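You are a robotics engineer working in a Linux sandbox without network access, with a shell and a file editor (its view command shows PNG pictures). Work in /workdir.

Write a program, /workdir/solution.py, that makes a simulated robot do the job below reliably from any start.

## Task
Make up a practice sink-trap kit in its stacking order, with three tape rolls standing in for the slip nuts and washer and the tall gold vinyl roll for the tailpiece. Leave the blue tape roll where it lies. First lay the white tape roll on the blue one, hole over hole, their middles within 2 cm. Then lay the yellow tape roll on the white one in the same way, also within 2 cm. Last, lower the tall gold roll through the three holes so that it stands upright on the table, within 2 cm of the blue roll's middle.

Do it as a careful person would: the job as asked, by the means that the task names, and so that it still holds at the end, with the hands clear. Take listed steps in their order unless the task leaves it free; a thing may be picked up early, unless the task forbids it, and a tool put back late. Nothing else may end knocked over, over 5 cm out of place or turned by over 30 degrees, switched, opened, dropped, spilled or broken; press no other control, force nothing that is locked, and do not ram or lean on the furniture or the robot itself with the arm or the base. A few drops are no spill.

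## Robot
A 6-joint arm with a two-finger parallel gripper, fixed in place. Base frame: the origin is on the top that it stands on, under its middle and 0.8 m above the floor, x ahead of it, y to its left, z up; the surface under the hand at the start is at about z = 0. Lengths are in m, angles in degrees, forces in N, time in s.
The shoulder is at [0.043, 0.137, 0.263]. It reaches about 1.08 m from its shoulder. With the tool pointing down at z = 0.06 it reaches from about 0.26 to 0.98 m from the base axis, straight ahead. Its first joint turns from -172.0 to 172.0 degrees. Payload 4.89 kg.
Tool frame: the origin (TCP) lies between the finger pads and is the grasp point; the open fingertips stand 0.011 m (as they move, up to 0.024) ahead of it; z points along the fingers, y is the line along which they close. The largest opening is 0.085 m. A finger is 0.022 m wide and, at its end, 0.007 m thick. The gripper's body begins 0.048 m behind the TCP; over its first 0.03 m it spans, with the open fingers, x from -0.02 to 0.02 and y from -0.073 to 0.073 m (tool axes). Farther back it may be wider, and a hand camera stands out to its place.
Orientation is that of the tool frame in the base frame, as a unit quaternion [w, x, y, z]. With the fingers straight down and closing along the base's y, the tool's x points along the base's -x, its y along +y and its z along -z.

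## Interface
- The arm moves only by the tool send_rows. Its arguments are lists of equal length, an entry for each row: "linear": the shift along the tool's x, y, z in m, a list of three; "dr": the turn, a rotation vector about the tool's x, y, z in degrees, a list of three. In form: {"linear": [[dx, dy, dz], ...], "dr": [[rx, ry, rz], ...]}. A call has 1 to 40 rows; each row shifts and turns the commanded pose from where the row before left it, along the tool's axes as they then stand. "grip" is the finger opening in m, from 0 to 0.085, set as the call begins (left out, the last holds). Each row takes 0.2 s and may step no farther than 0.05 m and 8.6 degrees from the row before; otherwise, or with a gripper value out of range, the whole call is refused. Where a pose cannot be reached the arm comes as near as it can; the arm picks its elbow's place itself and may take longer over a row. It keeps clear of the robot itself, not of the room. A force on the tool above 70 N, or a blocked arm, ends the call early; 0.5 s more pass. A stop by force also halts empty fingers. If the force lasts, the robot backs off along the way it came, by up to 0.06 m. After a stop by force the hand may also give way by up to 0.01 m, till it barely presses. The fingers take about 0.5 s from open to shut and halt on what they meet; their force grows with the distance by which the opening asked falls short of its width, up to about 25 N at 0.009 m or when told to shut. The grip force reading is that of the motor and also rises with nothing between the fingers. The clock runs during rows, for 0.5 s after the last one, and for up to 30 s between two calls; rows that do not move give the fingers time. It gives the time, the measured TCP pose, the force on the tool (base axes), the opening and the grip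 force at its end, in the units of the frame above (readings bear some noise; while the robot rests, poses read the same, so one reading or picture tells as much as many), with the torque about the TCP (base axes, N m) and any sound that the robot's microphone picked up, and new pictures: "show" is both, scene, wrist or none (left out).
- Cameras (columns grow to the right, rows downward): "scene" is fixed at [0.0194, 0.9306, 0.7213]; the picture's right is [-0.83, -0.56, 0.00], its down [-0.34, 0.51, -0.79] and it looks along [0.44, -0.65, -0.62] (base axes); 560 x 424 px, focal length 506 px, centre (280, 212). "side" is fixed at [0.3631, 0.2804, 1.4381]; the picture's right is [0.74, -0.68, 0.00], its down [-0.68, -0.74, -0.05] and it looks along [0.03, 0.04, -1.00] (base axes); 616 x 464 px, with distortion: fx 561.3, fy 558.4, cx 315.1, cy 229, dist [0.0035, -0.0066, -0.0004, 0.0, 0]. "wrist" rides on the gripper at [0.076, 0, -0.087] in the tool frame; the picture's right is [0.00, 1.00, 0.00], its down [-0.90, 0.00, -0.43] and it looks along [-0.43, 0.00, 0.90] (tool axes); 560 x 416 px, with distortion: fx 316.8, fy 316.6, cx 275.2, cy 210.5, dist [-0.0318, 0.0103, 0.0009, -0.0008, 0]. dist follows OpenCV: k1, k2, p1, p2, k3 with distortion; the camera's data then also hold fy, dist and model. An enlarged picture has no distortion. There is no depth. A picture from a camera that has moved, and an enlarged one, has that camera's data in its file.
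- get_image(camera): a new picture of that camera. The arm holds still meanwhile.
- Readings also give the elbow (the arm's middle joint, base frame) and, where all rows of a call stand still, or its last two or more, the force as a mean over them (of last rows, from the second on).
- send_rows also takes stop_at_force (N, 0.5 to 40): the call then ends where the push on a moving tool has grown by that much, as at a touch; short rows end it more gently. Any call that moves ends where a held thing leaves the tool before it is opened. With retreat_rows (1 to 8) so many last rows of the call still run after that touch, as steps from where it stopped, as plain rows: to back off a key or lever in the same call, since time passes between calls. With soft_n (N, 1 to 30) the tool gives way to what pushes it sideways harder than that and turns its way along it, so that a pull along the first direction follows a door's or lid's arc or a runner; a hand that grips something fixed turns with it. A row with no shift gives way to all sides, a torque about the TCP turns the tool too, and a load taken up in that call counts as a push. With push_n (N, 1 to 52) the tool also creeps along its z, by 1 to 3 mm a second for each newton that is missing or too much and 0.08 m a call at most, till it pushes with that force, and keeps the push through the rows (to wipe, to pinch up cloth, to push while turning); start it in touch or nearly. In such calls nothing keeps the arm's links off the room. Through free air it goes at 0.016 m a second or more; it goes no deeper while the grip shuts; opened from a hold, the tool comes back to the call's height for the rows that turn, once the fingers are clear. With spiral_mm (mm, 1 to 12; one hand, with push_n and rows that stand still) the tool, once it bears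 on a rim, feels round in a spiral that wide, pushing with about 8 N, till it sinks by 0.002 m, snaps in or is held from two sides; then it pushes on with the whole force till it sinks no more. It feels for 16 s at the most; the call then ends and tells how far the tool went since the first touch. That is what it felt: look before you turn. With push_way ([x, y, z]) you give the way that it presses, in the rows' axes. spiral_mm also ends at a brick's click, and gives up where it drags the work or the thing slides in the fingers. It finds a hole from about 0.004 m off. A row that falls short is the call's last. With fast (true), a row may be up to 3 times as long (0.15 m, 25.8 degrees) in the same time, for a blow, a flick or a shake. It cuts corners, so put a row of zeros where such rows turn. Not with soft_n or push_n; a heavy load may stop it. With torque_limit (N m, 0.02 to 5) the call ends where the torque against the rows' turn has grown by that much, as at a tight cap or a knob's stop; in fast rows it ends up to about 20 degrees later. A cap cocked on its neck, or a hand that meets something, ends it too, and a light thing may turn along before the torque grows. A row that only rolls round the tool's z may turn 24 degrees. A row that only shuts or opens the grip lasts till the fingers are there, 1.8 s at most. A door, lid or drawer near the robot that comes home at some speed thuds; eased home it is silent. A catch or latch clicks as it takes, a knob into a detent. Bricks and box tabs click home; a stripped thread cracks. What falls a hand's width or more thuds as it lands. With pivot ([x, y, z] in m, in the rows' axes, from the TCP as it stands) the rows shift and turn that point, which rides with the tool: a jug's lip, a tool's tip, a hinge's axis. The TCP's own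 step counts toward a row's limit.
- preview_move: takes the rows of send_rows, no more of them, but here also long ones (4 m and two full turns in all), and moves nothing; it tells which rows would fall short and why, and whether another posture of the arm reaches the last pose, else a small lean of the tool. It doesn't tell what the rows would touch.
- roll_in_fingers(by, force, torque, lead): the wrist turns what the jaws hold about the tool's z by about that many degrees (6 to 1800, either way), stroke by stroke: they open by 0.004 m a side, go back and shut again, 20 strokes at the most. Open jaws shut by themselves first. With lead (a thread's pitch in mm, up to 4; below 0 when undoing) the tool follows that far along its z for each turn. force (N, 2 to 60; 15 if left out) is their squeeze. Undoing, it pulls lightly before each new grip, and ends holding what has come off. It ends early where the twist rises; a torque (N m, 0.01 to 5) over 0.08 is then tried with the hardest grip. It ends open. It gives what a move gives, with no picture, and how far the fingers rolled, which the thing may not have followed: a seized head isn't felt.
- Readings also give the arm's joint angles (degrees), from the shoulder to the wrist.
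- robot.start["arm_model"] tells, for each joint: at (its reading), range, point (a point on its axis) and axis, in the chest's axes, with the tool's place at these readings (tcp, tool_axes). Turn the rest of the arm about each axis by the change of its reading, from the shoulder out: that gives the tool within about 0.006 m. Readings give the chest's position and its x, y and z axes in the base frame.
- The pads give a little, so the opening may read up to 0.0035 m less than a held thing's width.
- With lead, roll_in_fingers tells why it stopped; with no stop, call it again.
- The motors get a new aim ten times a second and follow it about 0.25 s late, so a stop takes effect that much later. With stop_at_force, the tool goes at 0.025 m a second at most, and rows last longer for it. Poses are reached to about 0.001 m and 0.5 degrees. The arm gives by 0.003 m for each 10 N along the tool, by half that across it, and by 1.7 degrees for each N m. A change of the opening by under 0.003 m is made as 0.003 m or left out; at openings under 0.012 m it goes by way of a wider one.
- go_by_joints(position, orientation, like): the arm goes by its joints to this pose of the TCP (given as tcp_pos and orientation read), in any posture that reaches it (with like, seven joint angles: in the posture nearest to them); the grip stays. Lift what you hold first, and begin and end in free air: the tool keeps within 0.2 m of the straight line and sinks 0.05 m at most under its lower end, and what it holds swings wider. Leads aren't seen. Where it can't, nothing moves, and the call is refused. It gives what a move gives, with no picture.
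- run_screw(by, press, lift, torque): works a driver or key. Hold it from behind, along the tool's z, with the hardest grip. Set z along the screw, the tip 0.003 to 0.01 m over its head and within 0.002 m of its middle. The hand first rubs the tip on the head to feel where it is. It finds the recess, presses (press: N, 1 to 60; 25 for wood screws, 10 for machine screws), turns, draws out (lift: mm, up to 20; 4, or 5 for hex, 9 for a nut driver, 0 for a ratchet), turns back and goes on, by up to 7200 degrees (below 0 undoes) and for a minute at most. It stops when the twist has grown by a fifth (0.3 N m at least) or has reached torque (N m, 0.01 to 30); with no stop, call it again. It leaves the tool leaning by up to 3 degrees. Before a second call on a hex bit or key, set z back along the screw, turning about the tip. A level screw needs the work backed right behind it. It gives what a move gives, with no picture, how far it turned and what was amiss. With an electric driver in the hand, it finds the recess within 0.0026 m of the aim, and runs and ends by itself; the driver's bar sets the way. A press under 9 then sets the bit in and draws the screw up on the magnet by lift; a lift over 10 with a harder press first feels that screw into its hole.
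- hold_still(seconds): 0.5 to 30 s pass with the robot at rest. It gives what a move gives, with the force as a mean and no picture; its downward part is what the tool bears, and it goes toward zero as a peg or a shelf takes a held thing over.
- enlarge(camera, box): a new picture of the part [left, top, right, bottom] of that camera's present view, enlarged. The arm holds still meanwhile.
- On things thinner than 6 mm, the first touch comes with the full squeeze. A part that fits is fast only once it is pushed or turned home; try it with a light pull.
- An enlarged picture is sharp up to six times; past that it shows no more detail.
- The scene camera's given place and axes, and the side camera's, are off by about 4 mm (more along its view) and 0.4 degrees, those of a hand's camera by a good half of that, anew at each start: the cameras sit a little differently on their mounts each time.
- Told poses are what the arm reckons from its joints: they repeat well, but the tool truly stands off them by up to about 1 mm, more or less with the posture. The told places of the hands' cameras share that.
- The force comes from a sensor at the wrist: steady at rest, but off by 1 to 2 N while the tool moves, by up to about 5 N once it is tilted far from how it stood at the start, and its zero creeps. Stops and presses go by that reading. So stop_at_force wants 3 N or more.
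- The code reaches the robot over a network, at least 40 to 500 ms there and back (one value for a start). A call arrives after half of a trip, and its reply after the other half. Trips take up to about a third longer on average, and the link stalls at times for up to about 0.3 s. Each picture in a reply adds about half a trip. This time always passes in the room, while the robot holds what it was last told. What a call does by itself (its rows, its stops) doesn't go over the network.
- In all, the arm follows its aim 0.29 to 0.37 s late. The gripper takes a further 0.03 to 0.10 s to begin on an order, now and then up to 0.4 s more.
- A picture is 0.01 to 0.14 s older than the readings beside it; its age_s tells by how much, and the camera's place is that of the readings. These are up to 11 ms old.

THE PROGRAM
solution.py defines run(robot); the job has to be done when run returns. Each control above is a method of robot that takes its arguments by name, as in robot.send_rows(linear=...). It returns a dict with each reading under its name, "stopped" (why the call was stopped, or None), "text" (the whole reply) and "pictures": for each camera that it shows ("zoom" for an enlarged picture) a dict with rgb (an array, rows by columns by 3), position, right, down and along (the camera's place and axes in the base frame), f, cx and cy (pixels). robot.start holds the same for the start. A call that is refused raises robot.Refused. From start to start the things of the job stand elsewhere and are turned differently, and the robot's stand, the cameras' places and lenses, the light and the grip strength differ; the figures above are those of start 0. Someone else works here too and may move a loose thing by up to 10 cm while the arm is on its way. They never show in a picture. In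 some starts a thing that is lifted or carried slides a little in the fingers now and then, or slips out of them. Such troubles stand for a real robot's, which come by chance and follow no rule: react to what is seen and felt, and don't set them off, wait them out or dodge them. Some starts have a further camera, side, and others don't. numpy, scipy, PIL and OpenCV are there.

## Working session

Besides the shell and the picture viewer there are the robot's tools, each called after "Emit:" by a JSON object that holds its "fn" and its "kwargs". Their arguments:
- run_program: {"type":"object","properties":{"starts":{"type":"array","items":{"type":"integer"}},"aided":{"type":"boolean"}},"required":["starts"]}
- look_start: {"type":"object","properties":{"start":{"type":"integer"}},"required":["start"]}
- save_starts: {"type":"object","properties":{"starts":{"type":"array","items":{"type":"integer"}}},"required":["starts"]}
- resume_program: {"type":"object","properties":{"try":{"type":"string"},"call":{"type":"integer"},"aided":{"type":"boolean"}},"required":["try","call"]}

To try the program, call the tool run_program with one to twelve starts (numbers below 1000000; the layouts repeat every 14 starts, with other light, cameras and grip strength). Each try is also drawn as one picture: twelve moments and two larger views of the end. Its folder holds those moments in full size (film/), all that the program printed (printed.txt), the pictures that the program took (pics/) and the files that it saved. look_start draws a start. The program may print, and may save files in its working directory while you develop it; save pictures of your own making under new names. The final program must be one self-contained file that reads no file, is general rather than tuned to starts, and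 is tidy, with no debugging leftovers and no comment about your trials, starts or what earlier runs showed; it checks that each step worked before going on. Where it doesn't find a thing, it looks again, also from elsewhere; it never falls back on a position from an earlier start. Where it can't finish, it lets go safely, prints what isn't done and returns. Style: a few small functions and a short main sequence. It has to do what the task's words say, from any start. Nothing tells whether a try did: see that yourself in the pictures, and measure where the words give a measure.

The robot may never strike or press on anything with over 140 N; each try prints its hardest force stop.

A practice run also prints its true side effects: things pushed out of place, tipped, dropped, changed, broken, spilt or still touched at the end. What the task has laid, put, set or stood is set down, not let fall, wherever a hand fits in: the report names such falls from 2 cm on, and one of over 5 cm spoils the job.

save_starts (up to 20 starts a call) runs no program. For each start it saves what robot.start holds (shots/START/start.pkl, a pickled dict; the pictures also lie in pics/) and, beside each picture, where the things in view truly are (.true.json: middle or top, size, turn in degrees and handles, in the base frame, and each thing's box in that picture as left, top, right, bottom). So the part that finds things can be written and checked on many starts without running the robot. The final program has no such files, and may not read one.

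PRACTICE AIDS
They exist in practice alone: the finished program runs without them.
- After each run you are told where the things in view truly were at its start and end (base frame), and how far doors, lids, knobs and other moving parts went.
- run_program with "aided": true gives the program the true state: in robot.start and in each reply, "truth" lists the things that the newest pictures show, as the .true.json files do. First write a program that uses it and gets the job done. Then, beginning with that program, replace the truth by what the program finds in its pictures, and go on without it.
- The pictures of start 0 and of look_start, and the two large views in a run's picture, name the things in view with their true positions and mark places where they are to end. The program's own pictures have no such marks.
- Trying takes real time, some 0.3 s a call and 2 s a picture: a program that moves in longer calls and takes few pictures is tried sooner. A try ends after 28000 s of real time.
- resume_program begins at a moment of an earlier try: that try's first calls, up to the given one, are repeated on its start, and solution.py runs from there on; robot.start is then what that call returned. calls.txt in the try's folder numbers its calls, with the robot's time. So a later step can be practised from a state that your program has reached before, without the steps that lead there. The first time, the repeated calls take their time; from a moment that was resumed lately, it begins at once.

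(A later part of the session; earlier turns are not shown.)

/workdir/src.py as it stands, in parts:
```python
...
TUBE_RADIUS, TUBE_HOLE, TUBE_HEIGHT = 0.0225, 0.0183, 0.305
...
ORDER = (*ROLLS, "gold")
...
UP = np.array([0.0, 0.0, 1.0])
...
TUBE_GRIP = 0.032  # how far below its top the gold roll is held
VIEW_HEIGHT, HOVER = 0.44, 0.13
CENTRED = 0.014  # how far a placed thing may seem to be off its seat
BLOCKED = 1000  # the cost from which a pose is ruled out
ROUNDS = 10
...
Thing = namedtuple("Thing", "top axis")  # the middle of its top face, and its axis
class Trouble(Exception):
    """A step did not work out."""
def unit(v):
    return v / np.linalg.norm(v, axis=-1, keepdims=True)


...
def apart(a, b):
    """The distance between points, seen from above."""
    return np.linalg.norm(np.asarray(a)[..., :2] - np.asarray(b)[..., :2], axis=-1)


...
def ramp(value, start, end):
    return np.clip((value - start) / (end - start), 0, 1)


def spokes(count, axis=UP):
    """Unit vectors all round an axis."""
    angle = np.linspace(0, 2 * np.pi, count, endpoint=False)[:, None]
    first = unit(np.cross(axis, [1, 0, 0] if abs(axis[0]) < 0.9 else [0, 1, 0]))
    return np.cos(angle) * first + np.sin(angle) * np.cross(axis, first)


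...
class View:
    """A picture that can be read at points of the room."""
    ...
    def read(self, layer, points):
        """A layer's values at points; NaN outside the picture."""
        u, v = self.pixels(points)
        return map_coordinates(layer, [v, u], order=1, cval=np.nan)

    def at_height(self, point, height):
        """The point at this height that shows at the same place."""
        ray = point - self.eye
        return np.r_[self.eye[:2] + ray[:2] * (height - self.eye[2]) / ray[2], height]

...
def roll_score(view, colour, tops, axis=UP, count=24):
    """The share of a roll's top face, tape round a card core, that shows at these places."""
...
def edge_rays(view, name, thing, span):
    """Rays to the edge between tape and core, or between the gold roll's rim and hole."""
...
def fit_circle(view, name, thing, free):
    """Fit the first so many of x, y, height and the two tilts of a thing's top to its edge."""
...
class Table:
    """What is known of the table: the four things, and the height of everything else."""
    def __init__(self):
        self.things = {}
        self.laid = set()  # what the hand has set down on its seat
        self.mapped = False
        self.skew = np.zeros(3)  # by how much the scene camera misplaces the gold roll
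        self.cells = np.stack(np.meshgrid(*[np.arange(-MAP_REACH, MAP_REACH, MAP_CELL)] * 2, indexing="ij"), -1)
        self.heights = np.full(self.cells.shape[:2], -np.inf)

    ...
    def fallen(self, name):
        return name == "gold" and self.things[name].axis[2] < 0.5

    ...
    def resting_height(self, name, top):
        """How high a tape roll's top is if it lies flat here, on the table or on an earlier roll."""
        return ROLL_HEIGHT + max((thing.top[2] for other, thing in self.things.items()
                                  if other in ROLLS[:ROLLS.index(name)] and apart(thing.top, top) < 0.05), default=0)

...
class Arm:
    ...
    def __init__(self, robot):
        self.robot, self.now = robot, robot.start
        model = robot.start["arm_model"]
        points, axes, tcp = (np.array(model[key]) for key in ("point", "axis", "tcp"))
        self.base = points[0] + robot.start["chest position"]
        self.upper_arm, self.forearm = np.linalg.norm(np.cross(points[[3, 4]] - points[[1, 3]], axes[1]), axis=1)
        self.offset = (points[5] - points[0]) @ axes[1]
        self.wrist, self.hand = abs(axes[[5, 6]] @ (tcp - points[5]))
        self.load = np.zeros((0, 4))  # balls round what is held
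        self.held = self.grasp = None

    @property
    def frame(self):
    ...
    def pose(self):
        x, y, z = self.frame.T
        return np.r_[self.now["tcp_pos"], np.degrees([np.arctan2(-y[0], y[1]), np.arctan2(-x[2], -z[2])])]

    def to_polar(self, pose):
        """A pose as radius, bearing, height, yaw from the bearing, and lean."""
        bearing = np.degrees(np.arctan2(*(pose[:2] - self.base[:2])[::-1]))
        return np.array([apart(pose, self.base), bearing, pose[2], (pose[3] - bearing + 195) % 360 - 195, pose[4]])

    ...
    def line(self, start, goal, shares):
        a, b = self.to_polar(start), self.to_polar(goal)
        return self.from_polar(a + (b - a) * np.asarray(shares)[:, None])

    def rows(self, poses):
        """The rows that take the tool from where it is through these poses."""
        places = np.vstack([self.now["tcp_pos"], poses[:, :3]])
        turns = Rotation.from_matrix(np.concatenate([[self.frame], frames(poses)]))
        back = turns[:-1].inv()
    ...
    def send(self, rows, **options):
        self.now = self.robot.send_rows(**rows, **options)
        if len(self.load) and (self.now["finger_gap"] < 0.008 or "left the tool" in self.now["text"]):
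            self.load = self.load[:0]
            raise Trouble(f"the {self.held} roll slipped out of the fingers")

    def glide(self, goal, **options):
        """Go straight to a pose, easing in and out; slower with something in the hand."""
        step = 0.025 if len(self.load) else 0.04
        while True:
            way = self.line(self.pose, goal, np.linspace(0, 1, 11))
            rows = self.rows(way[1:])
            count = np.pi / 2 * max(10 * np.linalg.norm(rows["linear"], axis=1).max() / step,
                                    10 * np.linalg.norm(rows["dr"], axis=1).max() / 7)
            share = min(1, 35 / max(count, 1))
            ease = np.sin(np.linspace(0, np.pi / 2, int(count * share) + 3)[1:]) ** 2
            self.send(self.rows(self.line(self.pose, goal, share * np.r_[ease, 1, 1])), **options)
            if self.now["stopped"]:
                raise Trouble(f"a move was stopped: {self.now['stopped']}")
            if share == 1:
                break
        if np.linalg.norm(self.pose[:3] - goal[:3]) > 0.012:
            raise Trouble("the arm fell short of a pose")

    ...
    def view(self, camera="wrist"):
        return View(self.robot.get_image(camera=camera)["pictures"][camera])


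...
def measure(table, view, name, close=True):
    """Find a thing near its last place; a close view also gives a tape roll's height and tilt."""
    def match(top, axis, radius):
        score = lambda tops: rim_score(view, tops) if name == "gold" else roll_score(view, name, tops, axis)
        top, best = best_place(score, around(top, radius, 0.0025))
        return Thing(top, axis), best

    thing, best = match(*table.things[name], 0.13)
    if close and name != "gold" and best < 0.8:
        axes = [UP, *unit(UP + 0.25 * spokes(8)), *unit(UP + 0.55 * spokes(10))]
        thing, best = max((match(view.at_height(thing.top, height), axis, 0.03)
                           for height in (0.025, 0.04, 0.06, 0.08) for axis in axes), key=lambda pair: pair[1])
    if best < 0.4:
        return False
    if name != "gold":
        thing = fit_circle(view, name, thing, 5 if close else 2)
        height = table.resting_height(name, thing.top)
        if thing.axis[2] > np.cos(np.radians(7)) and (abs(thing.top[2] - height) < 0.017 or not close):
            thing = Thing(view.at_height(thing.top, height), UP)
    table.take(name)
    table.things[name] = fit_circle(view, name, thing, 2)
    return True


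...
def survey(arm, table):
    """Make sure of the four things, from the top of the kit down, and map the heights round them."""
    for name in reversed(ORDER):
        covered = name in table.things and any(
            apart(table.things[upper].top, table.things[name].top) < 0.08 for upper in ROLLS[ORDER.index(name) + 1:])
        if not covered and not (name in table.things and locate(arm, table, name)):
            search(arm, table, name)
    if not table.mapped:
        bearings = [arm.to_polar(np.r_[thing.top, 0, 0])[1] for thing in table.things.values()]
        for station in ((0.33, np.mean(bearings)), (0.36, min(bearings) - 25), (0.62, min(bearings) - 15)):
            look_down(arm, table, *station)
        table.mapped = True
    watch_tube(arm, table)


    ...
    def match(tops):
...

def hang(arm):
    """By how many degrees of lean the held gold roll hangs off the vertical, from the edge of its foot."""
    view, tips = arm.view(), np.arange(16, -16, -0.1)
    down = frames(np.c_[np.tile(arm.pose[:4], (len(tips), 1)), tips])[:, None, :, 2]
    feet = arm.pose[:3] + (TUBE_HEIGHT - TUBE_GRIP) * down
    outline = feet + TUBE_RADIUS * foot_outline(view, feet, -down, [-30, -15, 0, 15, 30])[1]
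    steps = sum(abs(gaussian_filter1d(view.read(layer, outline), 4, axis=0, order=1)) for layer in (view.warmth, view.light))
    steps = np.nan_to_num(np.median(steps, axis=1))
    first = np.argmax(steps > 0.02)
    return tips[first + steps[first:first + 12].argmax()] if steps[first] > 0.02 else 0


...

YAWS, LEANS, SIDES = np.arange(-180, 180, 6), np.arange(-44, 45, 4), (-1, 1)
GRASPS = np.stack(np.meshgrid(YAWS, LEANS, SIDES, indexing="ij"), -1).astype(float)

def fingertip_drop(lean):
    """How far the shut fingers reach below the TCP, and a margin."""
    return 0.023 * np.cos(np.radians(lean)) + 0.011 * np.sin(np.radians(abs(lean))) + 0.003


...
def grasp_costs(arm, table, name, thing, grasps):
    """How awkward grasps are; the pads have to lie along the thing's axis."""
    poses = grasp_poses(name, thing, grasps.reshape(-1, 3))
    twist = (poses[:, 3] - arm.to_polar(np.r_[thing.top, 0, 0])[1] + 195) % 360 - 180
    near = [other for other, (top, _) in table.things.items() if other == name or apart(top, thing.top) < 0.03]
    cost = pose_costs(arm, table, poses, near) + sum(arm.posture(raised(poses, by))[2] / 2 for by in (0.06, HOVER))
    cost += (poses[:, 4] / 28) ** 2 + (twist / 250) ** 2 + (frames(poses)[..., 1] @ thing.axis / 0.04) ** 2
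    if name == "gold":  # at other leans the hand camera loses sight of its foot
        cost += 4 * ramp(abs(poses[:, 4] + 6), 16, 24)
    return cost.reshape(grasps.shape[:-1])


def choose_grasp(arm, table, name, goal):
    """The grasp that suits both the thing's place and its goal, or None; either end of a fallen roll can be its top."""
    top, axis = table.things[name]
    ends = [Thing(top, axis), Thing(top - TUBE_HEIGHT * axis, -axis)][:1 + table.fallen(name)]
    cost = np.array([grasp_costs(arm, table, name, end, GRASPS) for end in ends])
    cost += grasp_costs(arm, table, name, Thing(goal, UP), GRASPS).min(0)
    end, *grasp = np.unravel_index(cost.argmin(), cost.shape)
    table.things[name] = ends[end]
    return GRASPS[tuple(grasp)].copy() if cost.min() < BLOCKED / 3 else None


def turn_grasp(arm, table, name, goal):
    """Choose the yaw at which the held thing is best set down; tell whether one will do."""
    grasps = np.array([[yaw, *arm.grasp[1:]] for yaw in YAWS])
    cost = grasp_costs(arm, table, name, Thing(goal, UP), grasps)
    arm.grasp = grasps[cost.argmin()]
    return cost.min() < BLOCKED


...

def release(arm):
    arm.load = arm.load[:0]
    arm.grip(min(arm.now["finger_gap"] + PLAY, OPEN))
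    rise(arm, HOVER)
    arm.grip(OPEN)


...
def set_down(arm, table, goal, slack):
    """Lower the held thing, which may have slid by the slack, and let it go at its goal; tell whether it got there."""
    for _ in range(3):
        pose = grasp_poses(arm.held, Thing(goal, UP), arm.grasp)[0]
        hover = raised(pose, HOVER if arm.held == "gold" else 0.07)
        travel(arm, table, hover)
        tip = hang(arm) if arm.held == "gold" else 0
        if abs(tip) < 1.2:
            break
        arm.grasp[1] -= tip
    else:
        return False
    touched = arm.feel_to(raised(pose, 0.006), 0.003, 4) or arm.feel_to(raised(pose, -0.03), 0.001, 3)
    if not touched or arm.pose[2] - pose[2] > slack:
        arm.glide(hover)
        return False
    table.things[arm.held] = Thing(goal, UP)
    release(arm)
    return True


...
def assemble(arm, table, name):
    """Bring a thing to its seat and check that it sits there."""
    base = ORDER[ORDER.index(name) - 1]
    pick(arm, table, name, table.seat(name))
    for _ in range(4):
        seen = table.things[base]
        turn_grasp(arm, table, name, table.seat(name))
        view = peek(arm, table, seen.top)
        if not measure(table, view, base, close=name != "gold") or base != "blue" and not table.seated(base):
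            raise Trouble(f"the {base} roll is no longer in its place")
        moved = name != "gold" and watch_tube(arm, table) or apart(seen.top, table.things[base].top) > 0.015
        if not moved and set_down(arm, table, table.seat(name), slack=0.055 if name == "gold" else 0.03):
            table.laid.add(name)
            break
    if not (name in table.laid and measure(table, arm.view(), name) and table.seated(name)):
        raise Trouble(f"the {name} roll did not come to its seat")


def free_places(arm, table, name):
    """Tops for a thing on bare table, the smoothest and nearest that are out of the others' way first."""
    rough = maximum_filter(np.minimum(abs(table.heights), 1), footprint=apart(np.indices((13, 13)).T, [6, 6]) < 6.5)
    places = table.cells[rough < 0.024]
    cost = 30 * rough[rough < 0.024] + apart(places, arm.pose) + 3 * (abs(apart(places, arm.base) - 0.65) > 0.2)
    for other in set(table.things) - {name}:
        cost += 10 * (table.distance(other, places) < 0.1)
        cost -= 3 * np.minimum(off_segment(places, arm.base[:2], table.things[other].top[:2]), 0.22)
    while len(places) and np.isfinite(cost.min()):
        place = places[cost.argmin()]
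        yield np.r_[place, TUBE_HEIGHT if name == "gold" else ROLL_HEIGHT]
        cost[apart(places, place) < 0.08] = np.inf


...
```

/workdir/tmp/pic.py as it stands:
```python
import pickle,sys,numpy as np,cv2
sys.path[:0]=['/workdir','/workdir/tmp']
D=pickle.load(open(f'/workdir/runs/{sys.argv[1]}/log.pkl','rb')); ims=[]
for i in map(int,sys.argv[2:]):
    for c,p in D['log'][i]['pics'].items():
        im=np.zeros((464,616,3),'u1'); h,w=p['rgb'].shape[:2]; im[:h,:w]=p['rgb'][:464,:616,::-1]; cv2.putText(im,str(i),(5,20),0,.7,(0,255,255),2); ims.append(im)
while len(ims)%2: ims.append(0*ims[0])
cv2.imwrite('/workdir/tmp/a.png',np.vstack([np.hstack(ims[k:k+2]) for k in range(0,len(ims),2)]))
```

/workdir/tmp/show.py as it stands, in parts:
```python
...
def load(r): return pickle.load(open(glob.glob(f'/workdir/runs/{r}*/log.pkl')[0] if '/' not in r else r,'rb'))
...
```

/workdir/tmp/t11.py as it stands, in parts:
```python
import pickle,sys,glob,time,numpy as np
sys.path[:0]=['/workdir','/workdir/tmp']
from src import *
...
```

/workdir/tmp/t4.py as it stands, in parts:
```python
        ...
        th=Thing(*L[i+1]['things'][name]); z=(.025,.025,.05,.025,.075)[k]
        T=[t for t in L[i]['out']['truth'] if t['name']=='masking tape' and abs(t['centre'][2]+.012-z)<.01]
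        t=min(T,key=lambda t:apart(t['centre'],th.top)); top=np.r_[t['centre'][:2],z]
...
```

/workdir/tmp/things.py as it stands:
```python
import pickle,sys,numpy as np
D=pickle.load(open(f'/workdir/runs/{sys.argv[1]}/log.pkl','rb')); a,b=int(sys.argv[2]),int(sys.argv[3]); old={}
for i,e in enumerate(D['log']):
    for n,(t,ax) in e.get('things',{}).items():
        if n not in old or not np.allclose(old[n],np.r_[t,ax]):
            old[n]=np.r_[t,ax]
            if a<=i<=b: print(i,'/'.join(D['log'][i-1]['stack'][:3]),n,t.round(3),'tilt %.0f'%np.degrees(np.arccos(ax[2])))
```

```bash
cd /workdir && python3 tmp/show.py 012_start33 70 260 | cut -c1-250 | grep -v "look_down.*glide [^(]*$\|release\|free_hand"; python3 tmp/things.py 012_start33 70 300
```

```text
71 114s assemble/pick/glide 0.369 0.889 0.077 y 126 l 40 g0.0449 F [-0.4, -0.1, -0.4]  
72 118s assemble/pick/feel_to 0.369 0.889 0.027 y 126 l 40 g0.0449 F [0.0, -0.3, 0.1]  
73 119s assemble/pick/grip 0.370 0.889 0.028 y 126 l 40 g0.0204 F [0.2, 0.7, 0.7]   ('m', 0.331, 0.868, 0.013, 0)
74 122s assemble/pick/glide 0.371 0.888 0.152 y 126 l 40 g0.0000 F [-0.1, 0.3, -0.9] stopped in row 9: the held thing left the tool; the commanded pose is now the measured one  ('m', 0.328, 0.947, 0.017, 5)
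97 159s assemble/pick/travel/glide 0.310 0.912 0.158 y 144 l 44 g0.0852 F [0.3, -0.2, -0.3]  
100 162s assemble/pick/glide 0.302 0.914 0.077 y 144 l 44 g0.0437 F [-0.2, 0.1, 0.2]  
101 166s assemble/pick/feel_to 0.302 0.914 0.027 y 144 l 44 g0.0437 F [0.1, -0.1, -0.4]  
102 168s assemble/pick/grip 0.302 0.914 0.027 y 144 l 44 g0.0211 F [0.3, 0.1, 1.9]   ('m', 0.324, 0.954, 0.018, 6)
103 171s assemble/pick/glide 0.302 0.914 0.156 y 144 l 44 g0.0211 F [0.5, 0.0, -1.6]   ('m', 0.324, 0.955, 0.146, 5)
105 178s assemble/peek/travel/glide 0.164 0.702 0.437 y 100 l 44 g0.0211 F [-0.7, -0.1, -2.5]   ('m', 0.208, 0.716, 0.427, 5)
106 183s assemble/peek/travel/glide 0.094 0.591 0.473 y  41 l 44 g0.0211 F [-1.7, -0.6, -3.5]   ('m', 0.129, 0.561, 0.463, 5)
107 188s assemble/peek/travel/glide 0.126 0.400 0.218 y  34 l 44 g0.0209 F [-1.5, -1.0, -2.5]   ('m', 0.157, 0.366, 0.206, 7)
111 192s assemble/set_down/travel/glide 0.103 0.470 0.147 y  54 l 44 g0.0209 F [-1.4, -0.9, -2.8]   ('m', 0.144, 0.448, 0.136, 7)
112 197s assemble/set_down/feel_to 0.104 0.470 0.084 y  54 l 44 g0.0209 F [-1.7, -1.4, -3.1]   ('m', 0.144, 0.449, 0.072, 7)
113 199s assemble/set_down/feel_to 0.104 0.470 0.080 y  54 l 44 g0.0211 F [-1.5, -0.6, -1.9] stopped in row 5: the force on the tool changed by as much as was asked; the commanded pose now lies on the row's line, as far along as the tool got  ('m', 0
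119 210s assemble/pick/travel/glide 0.136 0.483 0.318 y  73 l 25 g0.0852 F [-1.3, -0.6, -1.1]  
120 212s assemble/pick/travel/glide 0.213 0.520 0.417 y  51 l 11 g0.0852 F [-1.1, 0.1, -0.9]  
121 214s assemble/pick/travel/glide 0.281 0.506 0.403 y  54 l  0 g0.0852 F [-0.1, -0.1, 0.0]  
123 217s assemble/pick/glide 0.280 0.505 0.324 y  54 l  0 g0.0713 F [0.1, -0.5, 0.4]  
124 220s assemble/pick/feel_to 0.280 0.504 0.272 y  54 l -0 g0.0713 F [-0.7, -0.5, -0.4]  
125 222s assemble/pick/grip 0.280 0.504 0.272 y  54 l -0 g0.0449 F [-0.6, -0.7, -0.3]  
126 226s assemble/pick/glide 0.280 0.505 0.403 y  54 l -0 g0.0415 F [0.0, -0.1, -1.8]   ('v', 0.282, 0.5, 0.233, 2)
128 229s assemble/peek/travel/glide 0.143 0.449 0.403 y  66 l  0 g0.0415 F [-0.8, 0.1, -1.2]   ('v', 0.145, 0.447, 0.233, 1)
131 232s assemble/set_down/travel/glide 0.145 0.449 0.403 y  66 l -0 g0.0415 F [-0.9, -0.5, -1.3]   ('v', 0.147, 0.445, 0.232, 1)
134 234s assemble/set_down/travel/glide 0.145 0.450 0.403 y  66 l  2 g0.0415 F [-0.4, 0.3, -1.8]   ('v', 0.15, 0.451, 0.233, 2)
136 241s assemble/set_down/feel_to 0.100 0.489 0.404 y  66 l  2 g0.0000 F [-0.3, -0.4, -0.5]   ('v', -0.032, 0.63, 0.021, 90)
150 264s clear_way/pick/travel/glide -0.111 0.732 0.156 y 144 l-46 g0.0852 F [-0.1, -1.1, -0.8]  
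151 266s clear_way/pick/glide -0.111 0.731 0.075 y 144 l-46 g0.0713 F [-0.4, -0.9, -1.2]  
152 270s clear_way/pick/feel_to -0.111 0.731 0.024 y 144 l-46 g0.0713 F [-0.8, -0.9, -1.0]  
153 272s clear_way/pick/grip -0.111 0.731 0.025 y 144 l-46 g0.0415 F [-0.7, -1.2, -0.6]   ('v', -0.006, 0.657, 0.021, 90)
154 274s clear_way/pick/glide -0.111 0.732 0.154 y 144 l-46 g0.0000 F [-0.7, -1.5, -0.7] stopped in row 11: the held thing left the tool; the commanded pose is now the measured one  ('v', -0.062, 0.588, 0.023, 90)
172 304s clear_way/pick/travel/glide -0.172 0.650 0.154 y 144 l-46 g0.0852 F [0.0, -1.5, -0.7]  
173 307s clear_way/pick/glide -0.174 0.648 0.075 y 144 l-46 g0.0713 F [-0.4, -1.1, -0.9]  
174 310s clear_way/pick/feel_to -0.173 0.648 0.025 y 144 l-46 g0.0713 F [-0.1, -1.3, -0.9]  
175 312s clear_way/pick/grip -0.173 0.648 0.025 y 144 l-46 g0.0415 F [-0.2, -1.2, 1.9]   ('v', -0.07, 0.574, 0.021, 90)
176 315s clear_way/pick/glide -0.173 0.648 0.154 y 144 l-46 g0.0415 F [-0.5, -1.7, -2.8]   ('v', -0.079, 0.581, 0.094, 60)
178 322s clear_way/put_aside/set_down/travel/glide -0.090 0.750 0.407 y  84 l 44 g0.0415 F [-1.4, -1.2, -3.4]   ('v', -0.085, 0.798, 0.286, 23)
180 331s clear_way/put_aside/set_down/feel_to -0.090 0.749 0.282 y  84 l 44 g0.0415 F [-1.4, -0.5, -2.4]   ('v', -0.084, 0.797, 0.162, 23)
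181 335s clear_way/put_aside/set_down/feel_to -0.089 0.748 0.268 y  84 l 44 g0.0415 F [-1.5, -0.6, -1.2] stopped in row 18: the force on the tool changed by as much as was asked; the commanded pose now lies on the row's line, as far along as the tool
203 373s assemble/pick/travel/glide -0.061 0.569 0.189 y-128 l-41 g0.0852 F [-1.1, -1.1, -1.9]  
204 375s assemble/pick/travel/glide -0.088 0.578 0.155 y-108 l-46 g0.0852 F [-1.6, -0.8, -2.0]  
205 377s assemble/pick/glide -0.089 0.578 0.075 y-108 l-46 g0.0713 F [-1.5, -1.3, -2.1]  
206 381s assemble/pick/feel_to -0.089 0.577 0.026 y-108 l-46 g0.0713 F [-1.7, -1.0, -2.2]  
207 383s assemble/pick/grip -0.089 0.577 0.026 y-108 l-46 g0.0415 F [-1.3, -0.8, 1.1]   ('v', -0.049, 0.698, 0.021, 90)
208 386s assemble/pick/glide -0.088 0.577 0.154 y-108 l-46 g0.0415 F [-1.9, -0.8, -3.6]   ('v', -0.049, 0.698, 0.148, 90)
210 395s assemble/peek/travel/glide 0.037 0.493 0.307 y 102 l -5 g0.0415 F [-0.2, -0.7, -1.5]   ('v', 0.055, 0.405, 0.217, 48)
211 397s assemble/peek/travel/glide 0.042 0.489 0.315 y  94 l -3 g0.0415 F [-0.1, -0.1, -2.0]   ('v', 0.049, 0.402, 0.222, 46)
212 401s assemble/peek/travel/glide 0.090 0.480 0.340 y  51 l 16 g0.0415 F [-0.5, -1.2, -2.6]   ('v', 0.056, 0.439, 0.224, 27)
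213 407s assemble/peek/travel/glide 0.145 0.449 0.407 y -48 l 44 g0.0415 F [0.1, -0.3, -2.5]   ('v', 0.15, 0.444, 0.28, 1)
236 452s assemble/pick/travel/glide -0.082 0.612 0.403 y  90 l  0 g0.0852 F [-0.2, -0.4, 0.1]  
239 455s assemble/pick/travel/glide -0.100 0.621 0.403 y  90 l  0 g0.0852 F [0.2, 0.2, -0.1]  
241 457s assemble/pick/glide -0.101 0.621 0.323 y  90 l  0 g0.0713 F [-0.1, -0.3, 0.1]  
242 461s assemble/pick/feel_to -0.101 0.621 0.274 y  90 l -0 g0.0713 F [-0.2, -0.1, 0.2]  
243 463s assemble/pick/grip -0.101 0.621 0.274 y  90 l -0 g0.0439 F [0.0, -0.1, -0.2]  
244 466s assemble/pick/glide -0.100 0.621 0.402 y  90 l  0 g0.0439 F [-0.5, 0.0, -1.5]   ('v', -0.099, 0.62, 0.281, 1)
246 472s assemble/peek/travel/glide 0.145 0.450 0.402 y  66 l -0 g0.0439 F [0.1, -0.4, -1.7]   ('v', 0.145, 0.448, 0.281, 0)
249 474s assemble/set_down/travel/glide 0.144 0.449 0.403 y  66 l  0 g0.0439 F [-0.6, 0.3, -1.6]  
251 483s assemble/set_down/feel_to 0.145 0.449 0.279 y  66 l  0 g0.0439 F [-0.9, -0.2, -1.5]   ('v', 0.146, 0.448, 0.158, 1)
252 486s assemble/set_down/feel_to 0.145 0.450 0.274 y  66 l -0 g0.0439 F [-0.2, -0.4, 0.1] stopped in row 8: the force on the tool changed by as much as was asked; the commanded pose now lies on the row's line, as far along as the tool got  ('v', 0.
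257 494s rise/glide 0.145 0.449 0.454 y  66 l -0 g0.0852 F [-0.2, 0.0, -0.7]  
70 assemble/pick/view yellow [0.327 0.868 0.025] tilt 0
84 survey/locate/look_down gold [0.281 0.506 0.305] tilt 0
85 survey/search/<genexpr> yellow [0.313 0.95  0.025] tilt 0
90 survey/search/locate yellow [0.331 0.956 0.025] tilt 0
95 survey/locate/look_down white [0.148 0.452 0.055] tilt 0
99 assemble/pick/view yellow [0.323 0.956 0.025] tilt 0
109 assemble/peek/view white [0.142 0.447 0.055] tilt 0
114 assemble/set_down/feel_to yellow [0.146 0.449 0.075] tilt 0
118 assemble/view yellow [0.138 0.446 0.08 ] tilt 0
123 assemble/pick/view gold [0.28  0.504 0.305] tilt 0
130 assemble/peek/view yellow [0.142 0.451 0.08 ] tilt 0
139 survey/search/<genexpr> gold [-0.143  0.751  0.022] tilt 90
144 survey/search/locate gold [0.07  0.522 0.022] tilt 90
149 survey/locate/look_down gold [-0.134  0.748  0.022] tilt 90
149 survey/locate/look_down yellow [0.143 0.452 0.08 ] tilt 0
161 survey/search/<genexpr> gold [-0.187  0.661  0.022] tilt 90
166 survey/search/locate gold [0.059 0.499 0.022] tilt 90
171 survey/locate/look_down gold [-0.196  0.665  0.022] tilt 90
171 survey/locate/look_down yellow [0.143 0.452 0.08 ] tilt 0
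182 clear_way/put_aside/set_down gold [-0.09   0.75   0.305] tilt 0
192 clear_way/survey/search gold [-0.091  0.546  0.022] tilt 90
197 clear_way/survey/search gold [-0.097  0.55   0.022] tilt 90
202 clear_way/survey/locate yellow [0.143 0.452 0.08 ] tilt 0
220 free_hand/put_aside/set_down gold [-0.1    0.61   0.305] tilt 0
229 survey/locate/look_down gold [-0.1    0.622  0.305] tilt 0
234 survey/locate/look_down yellow [0.143 0.452 0.08 ] tilt 0
235 survey/watch_tube/view gold [-0.082  0.611  0.305] tilt 0
238 assemble/pick/view gold [-0.1    0.621  0.305] tilt 0
241 assemble/pick/view gold [-0.1    0.621  0.305] tilt 0
248 assemble/peek/view yellow [0.142 0.45  0.08 ] tilt 0
253 assemble/set_down/feel_to gold [0.145 0.449 0.305] tilt 0
257 assemble/view gold [0.145 0.45  0.305] tilt 0
```

View /workdir/runs/012_start33/film.png

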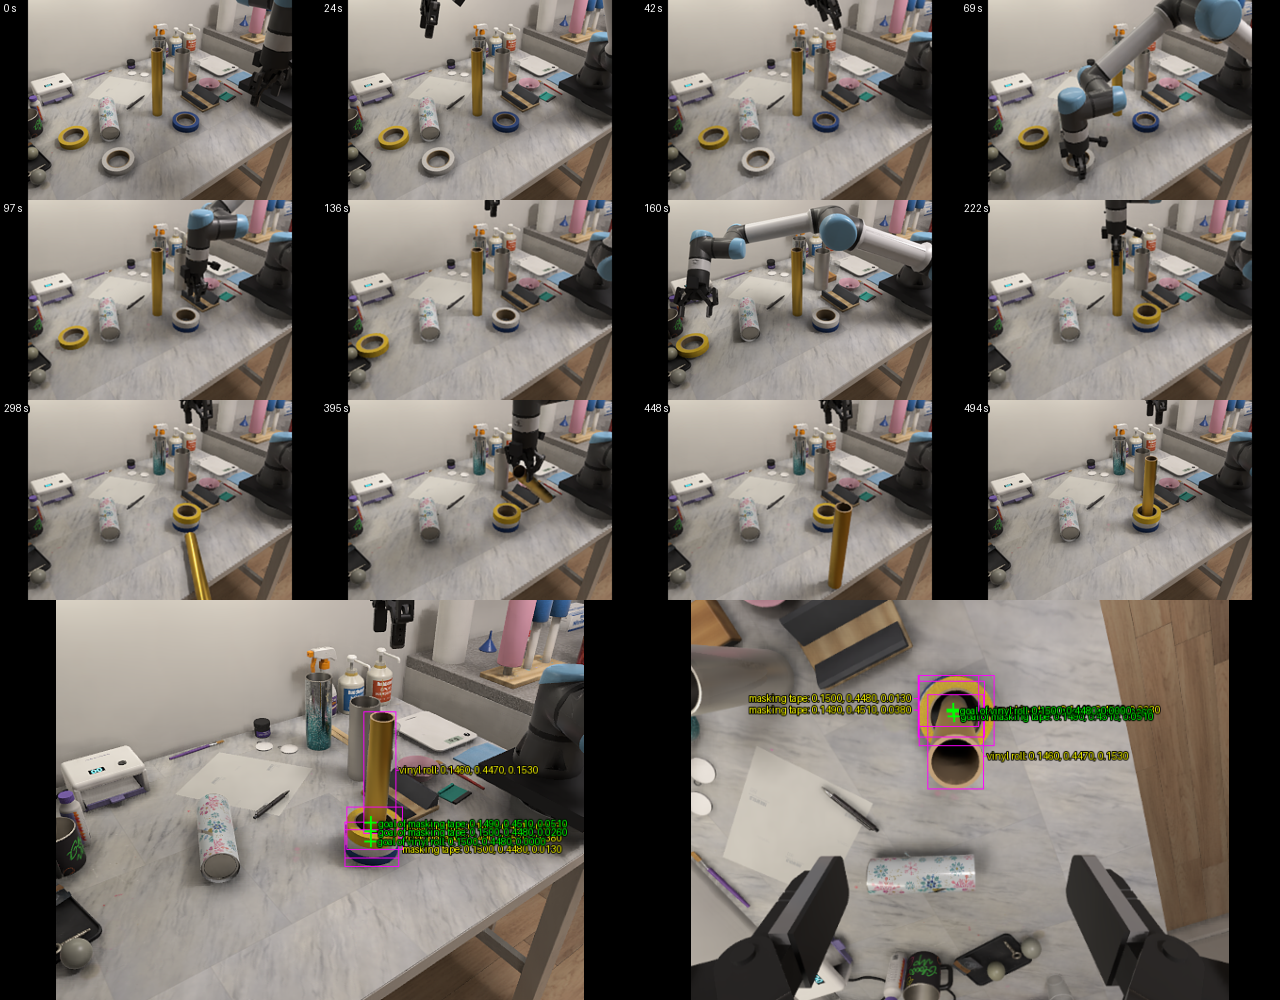

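```bash
cd /workdir && python3 tmp/things.py 012_start33 40 70; cat > tmp/t12.py <<'E'
import pickle,sys,glob,numpy as np
sys.path[:0]=['/workdir','/workdir/tmp']
from src import *
R=[]
for f in sorted(glob.glob('/workdir/runs/01*/log.pkl')):
    D=pickle.load(open(f,'rb'))['log']
    for i,e in enumerate(D[:-1]):
        if e['call']!='get_image' or 'wrist' not in e['pics'] or 'look_down' in e['stack'] or 'hang' in e['stack']: continue
        for n,(t,ax) in D[i+1]['things'].items():
            if n=='gold' or n not in e['things'] or np.allclose(e['things'][n][0],t): continue
            tr=[x for x in e['out'].get('truth',[]) if x['name']=='masking tape' and 'centre' in x]
            if not tr: continue
            tr=min(tr,key=lambda x:np.linalg.norm(np.array(x['centre'])+[0,0,.0125]-t)); c=np.array(tr['centre'])+[0,0,.0125]
            if tr['tilt']%180>1: continue
            v=View(e['pics']['wrist'])
            if v.eye[2]>.45: continue
            th=fit_circle(v,n,Thing(t,UP),5); nr=len(edge_rays(v,n,th,.004)[0])
            row=(np.degrees(np.arccos(th.axis[2])),1000*(th.top[2]-c[2]),1000*apart(th.top,c),1000*apart(t,c),nr); R.append(row)
            if row[0]>5 or abs(row[1])>9 or row[3]>5: print(f.split('/')[-2],i,e['stack'][-2],n,np.round(row,1),'belief tilt %.0f'%np.degrees(np.arccos(ax[2])))
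print(len(R)); print(np.percentile(R,[0,10,50,90,100],axis=0).round(1))
E
python3 tmp/t12.py
```

```text
48 assemble/pick/view white [0.118 0.783 0.025] tilt 0
56 assemble/peek/view blue [0.15 0.45 0.03] tilt 14
61 assemble/set_down/feel_to white [0.15 0.45 0.05] tilt 0
65 assemble/view white [0.147 0.451 0.055] tilt 0
70 assemble/pick/view yellow [0.327 0.868 0.025] tilt 0
010_start15 149 pick yellow [10.8  0.9 14.8 14.7 40. ] belief tilt 11
012_start33 108 peek white [ 0.4  1.4  4.7  7.8 54. ] belief tilt 0
012_start33 117 assemble yellow [ 1.   2.1  5.2  7.9 41. ] belief tilt 0
117
[[ 0.  -7.4  0.2  0.1 21. ]
 [ 0.1 -4.2  0.9  0.8 54. ]
 [ 0.3 -1.   2.1  2.1 72. ]
 [ 1.   3.4  4.1  3.8 72. ]
 [10.8  5.7 14.8 14.7 72. ]]
```

```bash
cd /workdir && python3 tmp/pic.py 012_start33 55 129 216 178 2>/dev/null || python3 tmp/pic.py 012_start33 55 129 214 247; cp tmp/a.png tmp/b.png; python3 tmp/show.py 010_start15 140 175 | cut -c1-200;  python3 tmp/things.py 010_start15 120 175; python3 tmp/pic.py 010_start15 149 
```

```text
142 247s survey/search/locate/look_down/travel/glide 0.267 0.599 0.441 y  73 l  2 g0.0852 F [0.5, -1.1, -0.1]  
144 249s survey/search/locate/look_down/glide 0.205 0.616 0.441 y  74 l  2 g0.0852 F [0.9, -0.6, -0.1]  
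148 256s assemble/pick/travel/glide 0.180 0.752 0.138 y   7 l 28 g0.0852 F [0.3, -0.8, 0.9]  
151 260s assemble/pick/travel/glide 0.116 0.722 0.183 y  26 l 13 g0.0852 F [0.3, -0.7, -0.1]  
152 265s assemble/pick/travel/glide 0.172 0.680 0.215 y  87 l-24 g0.0852 F [0.8, 0.3, -0.4]  
153 268s assemble/pick/travel/glide 0.134 0.674 0.189 y 126 l-31 g0.0852 F [1.3, 0.3, -0.4]  
156 271s assemble/pick/travel/glide 0.142 0.671 0.189 y 114 l-24 g0.0852 F [1.3, -0.3, 0.2]  
159 274s assemble/pick/glide 0.142 0.671 0.128 y 114 l-24 g0.0444 F [1.0, 0.4, 0.4]  
160 277s assemble/pick/feel_to 0.141 0.671 0.078 y 114 l-24 g0.0444 F [1.3, 0.1, 0.0]  
161 279s assemble/pick/grip 0.142 0.671 0.078 y 114 l-24 g0.0192 F [1.0, -0.1, 0.2]   ('m', 0.185, 0.686, 0.063, 1)
162 282s assemble/pick/glide 0.141 0.670 0.189 y 114 l-24 g0.0192 F [1.1, -0.2, -1.5]   ('m', 0.185, 0.685, 0.174, 1)
164 285s assemble/peek/travel/glide 0.172 0.775 0.171 y  96 l-24 g0.0192 F [0.9, -0.3, -0.8]   ('m', 0.217, 0.776, 0.156, 1)
168 290s assemble/set_down/travel/glide 0.105 0.672 0.149 y  96 l-24 g0.0192 F [1.3, 0.5, -0.8]   ('m', 0.151, 0.673, 0.134, 1)
169 295s assemble/set_down/feel_to 0.105 0.672 0.083 y  96 l-24 g0.0192 F [0.7, 0.8, -1.3]   ('m', 0.151, 0.673, 0.068, 1)
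170 297s assemble/set_down/feel_to 0.105 0.672 0.078 y  96 l-24 g0.0192 F [0.6, 0.1, 0.5] stopped in row 9: the force on the tool changed by as much as was asked; the commanded pose now lies on the ro
171 299s assemble/set_down/release/grip 0.105 0.672 0.078 y  96 l-24 g0.0456 F [0.7, 0.2, -0.1]  
172 302s assemble/set_down/release/rise/glide 0.105 0.672 0.188 y  96 l-24 g0.0456 F [1.1, 0.3, -0.5]  
173 304s assemble/set_down/release/grip 0.105 0.672 0.188 y  96 l-24 g0.0852 F [1.2, -0.2, -0.5]  
125 assemble/peek/view white [0.151 0.675 0.05 ] tilt 0
140 survey/locate/look_down gold [0.264 0.502 0.305] tilt 0
141 survey/search/<genexpr> yellow [0.253 0.665 0.025] tilt 0
146 survey/search/locate yellow [0.191 0.706 0.025] tilt 0
150 assemble/pick/view yellow [0.175 0.698 0.076] tilt 11
155 assemble/pick/view yellow [0.188 0.686 0.075] tilt 0
158 assemble/pick/view yellow [0.187 0.686 0.075] tilt 0
166 assemble/peek/view white [0.153 0.672 0.05 ] tilt 0
171 assemble/set_down/feel_to yellow [0.153 0.671 0.075] tilt 0
175 assemble/view yellow [0.151 0.671 0.075] tilt 0
```

View /workdir/tmp/b.png

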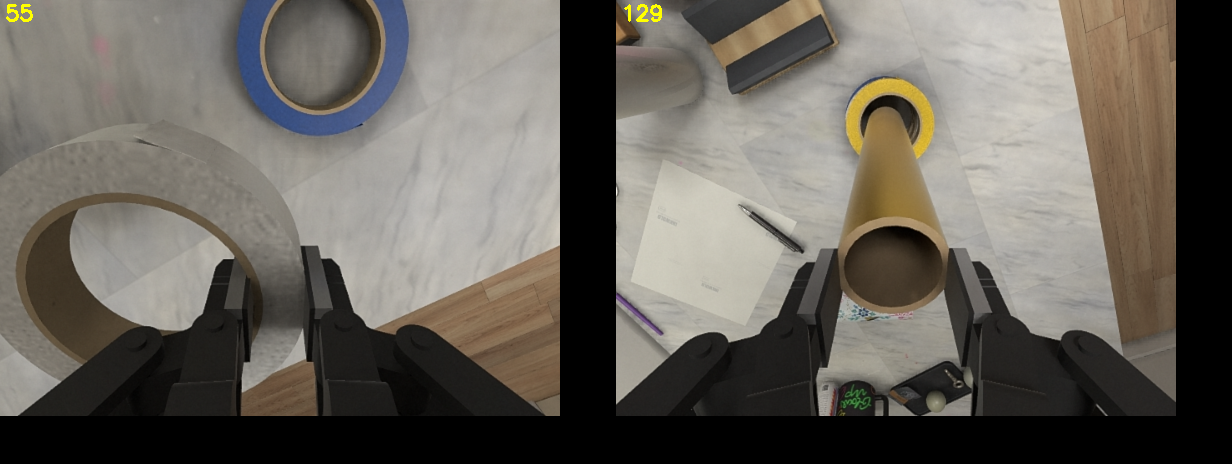

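```bash
cd /workdir && cp src.py tmp/src_v3.py && python3 - <<'E'
s=open('src.py').read()
def rep(a,b):
    global s
    assert s.count(a)==1,(s.count(a),a); s=s.replace(a,b)
# A
a=s.index("    thing, best = match(*table.things[name], 0.13)"); b=s.index("        height = table.resting_height(name, thing.top)")
s=s[:a]+'''    matches = [match(*table.things[name], 0.13)]
    if close and name != "gold" and matches[0][1] < 0.8:
        tops = [view.at_height(matches[0][0].top, height) for height in (0.025, 0.04, 0.06, 0.08)]
        axes = [UP, *unit(UP + 0.25 * spokes(8)), *unit(UP + 0.55 * spokes(10))]
        matches.append(max((match(top, axis, 0.03) for top in tops for axis in axes), key=lambda pair: pair[1]))
    found = [thing for thing, score in matches if score > 0.4]
    if not found:
        return False
    thing = found[0]
    if name != "gold":
        thing = max((fit_circle(view, name, guess, 5 if close else 2) for guess in found),
                    key=lambda fit: roll_score(view, name, *fit) + 3 * fit.axis[2] ** 2 / 4)
'''+s[b:]
rep("roll_score(view, name, *fit) + 3 * fit.axis[2] ** 2 / 4","roll_score(view, name, *fit) + fit.axis[2] / 2")
# D
rep("        self.mapped = False\n","        self.homes = []  # where the things were first found\n        self.failed = []  # poses at which a grasp failed\n")
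rep('''    if not table.mapped:
        bearings = [arm.to_polar(np.r_[thing.top, 0, 0])[1] for thing in table.things.values()]
''','''    if not table.homes:
        table.homes = [thing.top for thing in table.things.values()]
        bearings = [arm.to_polar(np.r_[top, 0, 0])[1] for top in table.homes]
''')
rep("        table.mapped = True\n","")
a=s.index("def free_places"); b=s.index("    for other in set(table.things) - {name}:")
s=s[:a]+'''def free_places(arm, table, name):
    """Tops for a thing on bare table in the work area, the smoothest and most out of the others' way first."""
    rough = maximum_filter(np.minimum(abs(table.heights), 1), footprint=apart(np.indices((13, 13)).T, [6, 6]) < 6.5)
    free = (rough < 0.024) & (apart(table.cells[..., None, :], table.homes).min(-1) < 0.15)
    places = table.cells[free]
    cost = 30 * rough[free] + apart(places, arm.pose) + 3 * (abs(apart(places, arm.base) - 0.65) > 0.2)
'''+s[b:]
# B
a=s.index("YAWS, LEANS, SIDES"); b=s.index("def fingertip_drop")
s=s[:a]+s[b:]
rep("BLOCKED = 1000","YAWS, LEANS = np.arange(-180.0, 180, 6), np.arange(-44.0, 45, 4)\nBLOCKED = 1000")
a=s.index("def choose_grasp"); b=s.index("def turn_grasp")
s=s[:a]+'''def choose_grasp(arm, table, name, goal):
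    """The grasp that suits both the thing's place and its goal, or None."""
    ends, leans = [table.things[name]], LEANS
    if table.fallen(name):  # its top is the end that fell away from where it was lost
        top, axis = ends[0]
        ends = sorted([*ends, Thing(top - TUBE_HEIGHT * axis, -axis)], key=lambda end: -apart(end.top, arm.lost_at))
        leans = 2 * LEANS
    grasps = np.stack(np.meshgrid(YAWS, leans, (-1, 1), indexing="ij"), -1)
    cost = np.array([grasp_costs(arm, table, name, end, grasps) + 60 * rank for rank, end in enumerate(ends)])
    cost += grasp_costs(arm, table, name, Thing(goal, UP), grasps).min(0)
    end, *grasp = np.unravel_index(cost.argmin(), cost.shape)
    table.things[name] = ends[end]
    return grasps[tuple(grasp)] if cost.min() < BLOCKED / 3 else None


'''+s[b:]
rep("        self.held = self.grasp = None\n","        self.held = self.grasp = None\n        self.lost_at = self.base  # where the lower end of the last thing was that slipped out\n")
rep('''            self.load = self.load[:0]
            raise Trouble(f"the {self.held}''','''            self.lost_at, self.load = self.pose[:3] + self.frame @ self.load[-1, :3], self.load[:0]
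            raise Trouble(f"the {self.held}''')
# C
rep('''    if name == "gold":  # at other leans the hand camera loses sight of its foot
        cost += 4 * ramp(abs(poses[:, 4] + 6), 16, 24)
''','''    cost += 4 * (name == "gold") * ~foot_in_sight(grasps[..., 1].ravel())
    cost += sum(40 * (np.linalg.norm((poses - pose) * [1, 1, 1, 0.001, 0.002], axis=1) < 0.03) for pose in table.failed)
''')
rep('''        release(arm)
        del table.things[name]
''','''        table.failed.append(pose)
        del table.things[name]
        release(arm)
''')
# G
rep('''def hang(arm):''','''def foot_in_sight(lean):
    """Whether the hand camera sees the foot of a gold roll that is held at this lean."""
    return (lean > -24) & (lean < 14)


def hang(arm):''')
rep('''tip = hang(arm) if arm.held == "gold" else 0''','''tip = hang(arm) if arm.held == "gold" and foot_in_sight(arm.grasp[1]) else 0''')
# E
rep('''            if self.now["stopped"]:
                raise Trouble(f"a move was stopped: {self.now['stopped']}")
''','''            if reason := self.now["stopped"]:
                back = 0.05 / max(np.linalg.norm(self.pose[:3] - way[0, :3]), 0.05)
                self.send(self.rows(self.line(self.pose, way[0], np.linspace(0, back, 21)[1:])))
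                raise Trouble(f"a move was {reason}")
''')
# F
rep('''    base = ORDER[ORDER.index(name) - 1]
''','''    base = ORDER[ORDER.index(name) - 1]
    if table.fallen(name):
        raise Trouble("the gold roll has fallen over")
''')
# H
rep("VIEW_HEIGHT, HOVER = 0.44, 0.13","VIEW_HEIGHT, HOVER = 0.44, 0.14")
s=s.replace("slack=0.055","slack=0.06")
open('src.py','w').write(s)
E
cat > tmp/t13.py <<'E'
import pickle,sys,glob,numpy as np
sys.path[:0]=['/workdir','/workdir/tmp']
from src import *
R=[]
for f in sorted(glob.glob('/workdir/runs/01*/log.pkl')):
    D=pickle.load(open(f,'rb'))['log']
    for i,e in enumerate(D[:-1]):
        if e['call']!='get_image' or 'wrist' not in e['pics'] or 'look_down' in e['stack'] or 'hang' in e['stack']: continue
        for n,(t,ax) in D[i+1]['things'].items():
            if n=='gold' or n not in e['things'] or np.allclose(e['things'][n][0],t): continue
            tr=[x for x in e['out'].get('truth',[]) if x['name']=='masking tape' and 'centre' in x]
            if not tr: continue
            tr=min(tr,key=lambda x:np.linalg.norm(np.array(x['centre'])+[0,0,.0125]-t)); c=np.array(tr['centre'])
            v=View(e['pics']['wrist'])
            if v.eye[2]>.45: continue
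            T=Table(); T.things={k:Thing(*x) for k,x in e['things'].items()}
            ok=measure(T,v,n); th=T.things[n]; tt=min(tr['tilt'],180-tr['tilt'])
            row=(np.degrees(np.arccos(th.axis[2]))-tt,1000*np.linalg.norm(th.top-.0125*th.axis-c)); R.append(row)
            if not ok or abs(row[0])>3 or row[1]>6 or tt>3: print(f.split('/')[-2],i,e['stack'][-2],n,ok,np.round(row,1),'true tilt',tt)
print(len(R)); print(np.percentile(R,[0,10,50,90,100],axis=0).round(1))
E
python3 tmp/t13.py; python3 --version
```

```text
010_start14 155 pick yellow True [-2. 10.] true tilt 34
010_start14 158 pick yellow True [-11.9   1.7] true tilt 34
010_start14 161 pick yellow True [-13.4   6.7] true tilt 34
010_start14 192 pick yellow True [-0.6  3.8] true tilt 14
010_start14 195 pick yellow True [-0.4  3.1] true tilt 14
010_start15 93 pick white True [-0.7  3.6] true tilt 15
010_start15 96 pick white True [-0.7  3. ] true tilt 15
010_start15 149 pick yellow True [10.9 12.5] true tilt 0
010_start17 90 pick white True [-0.1  3.5] true tilt 16
010_start17 93 pick white True [-0.   3.5] true tilt 16
010_start17 151 pick yellow True [0.4 1.4] true tilt 37
010_start17 154 pick yellow True [0.4 1.5] true tilt 37
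010_start18 88 pick white True [0.  2.4] true tilt 18
010_start18 91 pick white True [0.  4.3] true tilt 18
012_start33 98 pick yellow True [-5.  11.5] true tilt 5
012_start33 108 peek white True [0. 9.] true tilt 0
012_start33 117 assemble yellow True [0. 9.] true tilt 0
131
[[-13.4   0.5]
 [  0.    0.9]
 [  0.    2.3]
 [  0.    4.3]
 [ 10.9  12.5]]
Python 3.13.15
```

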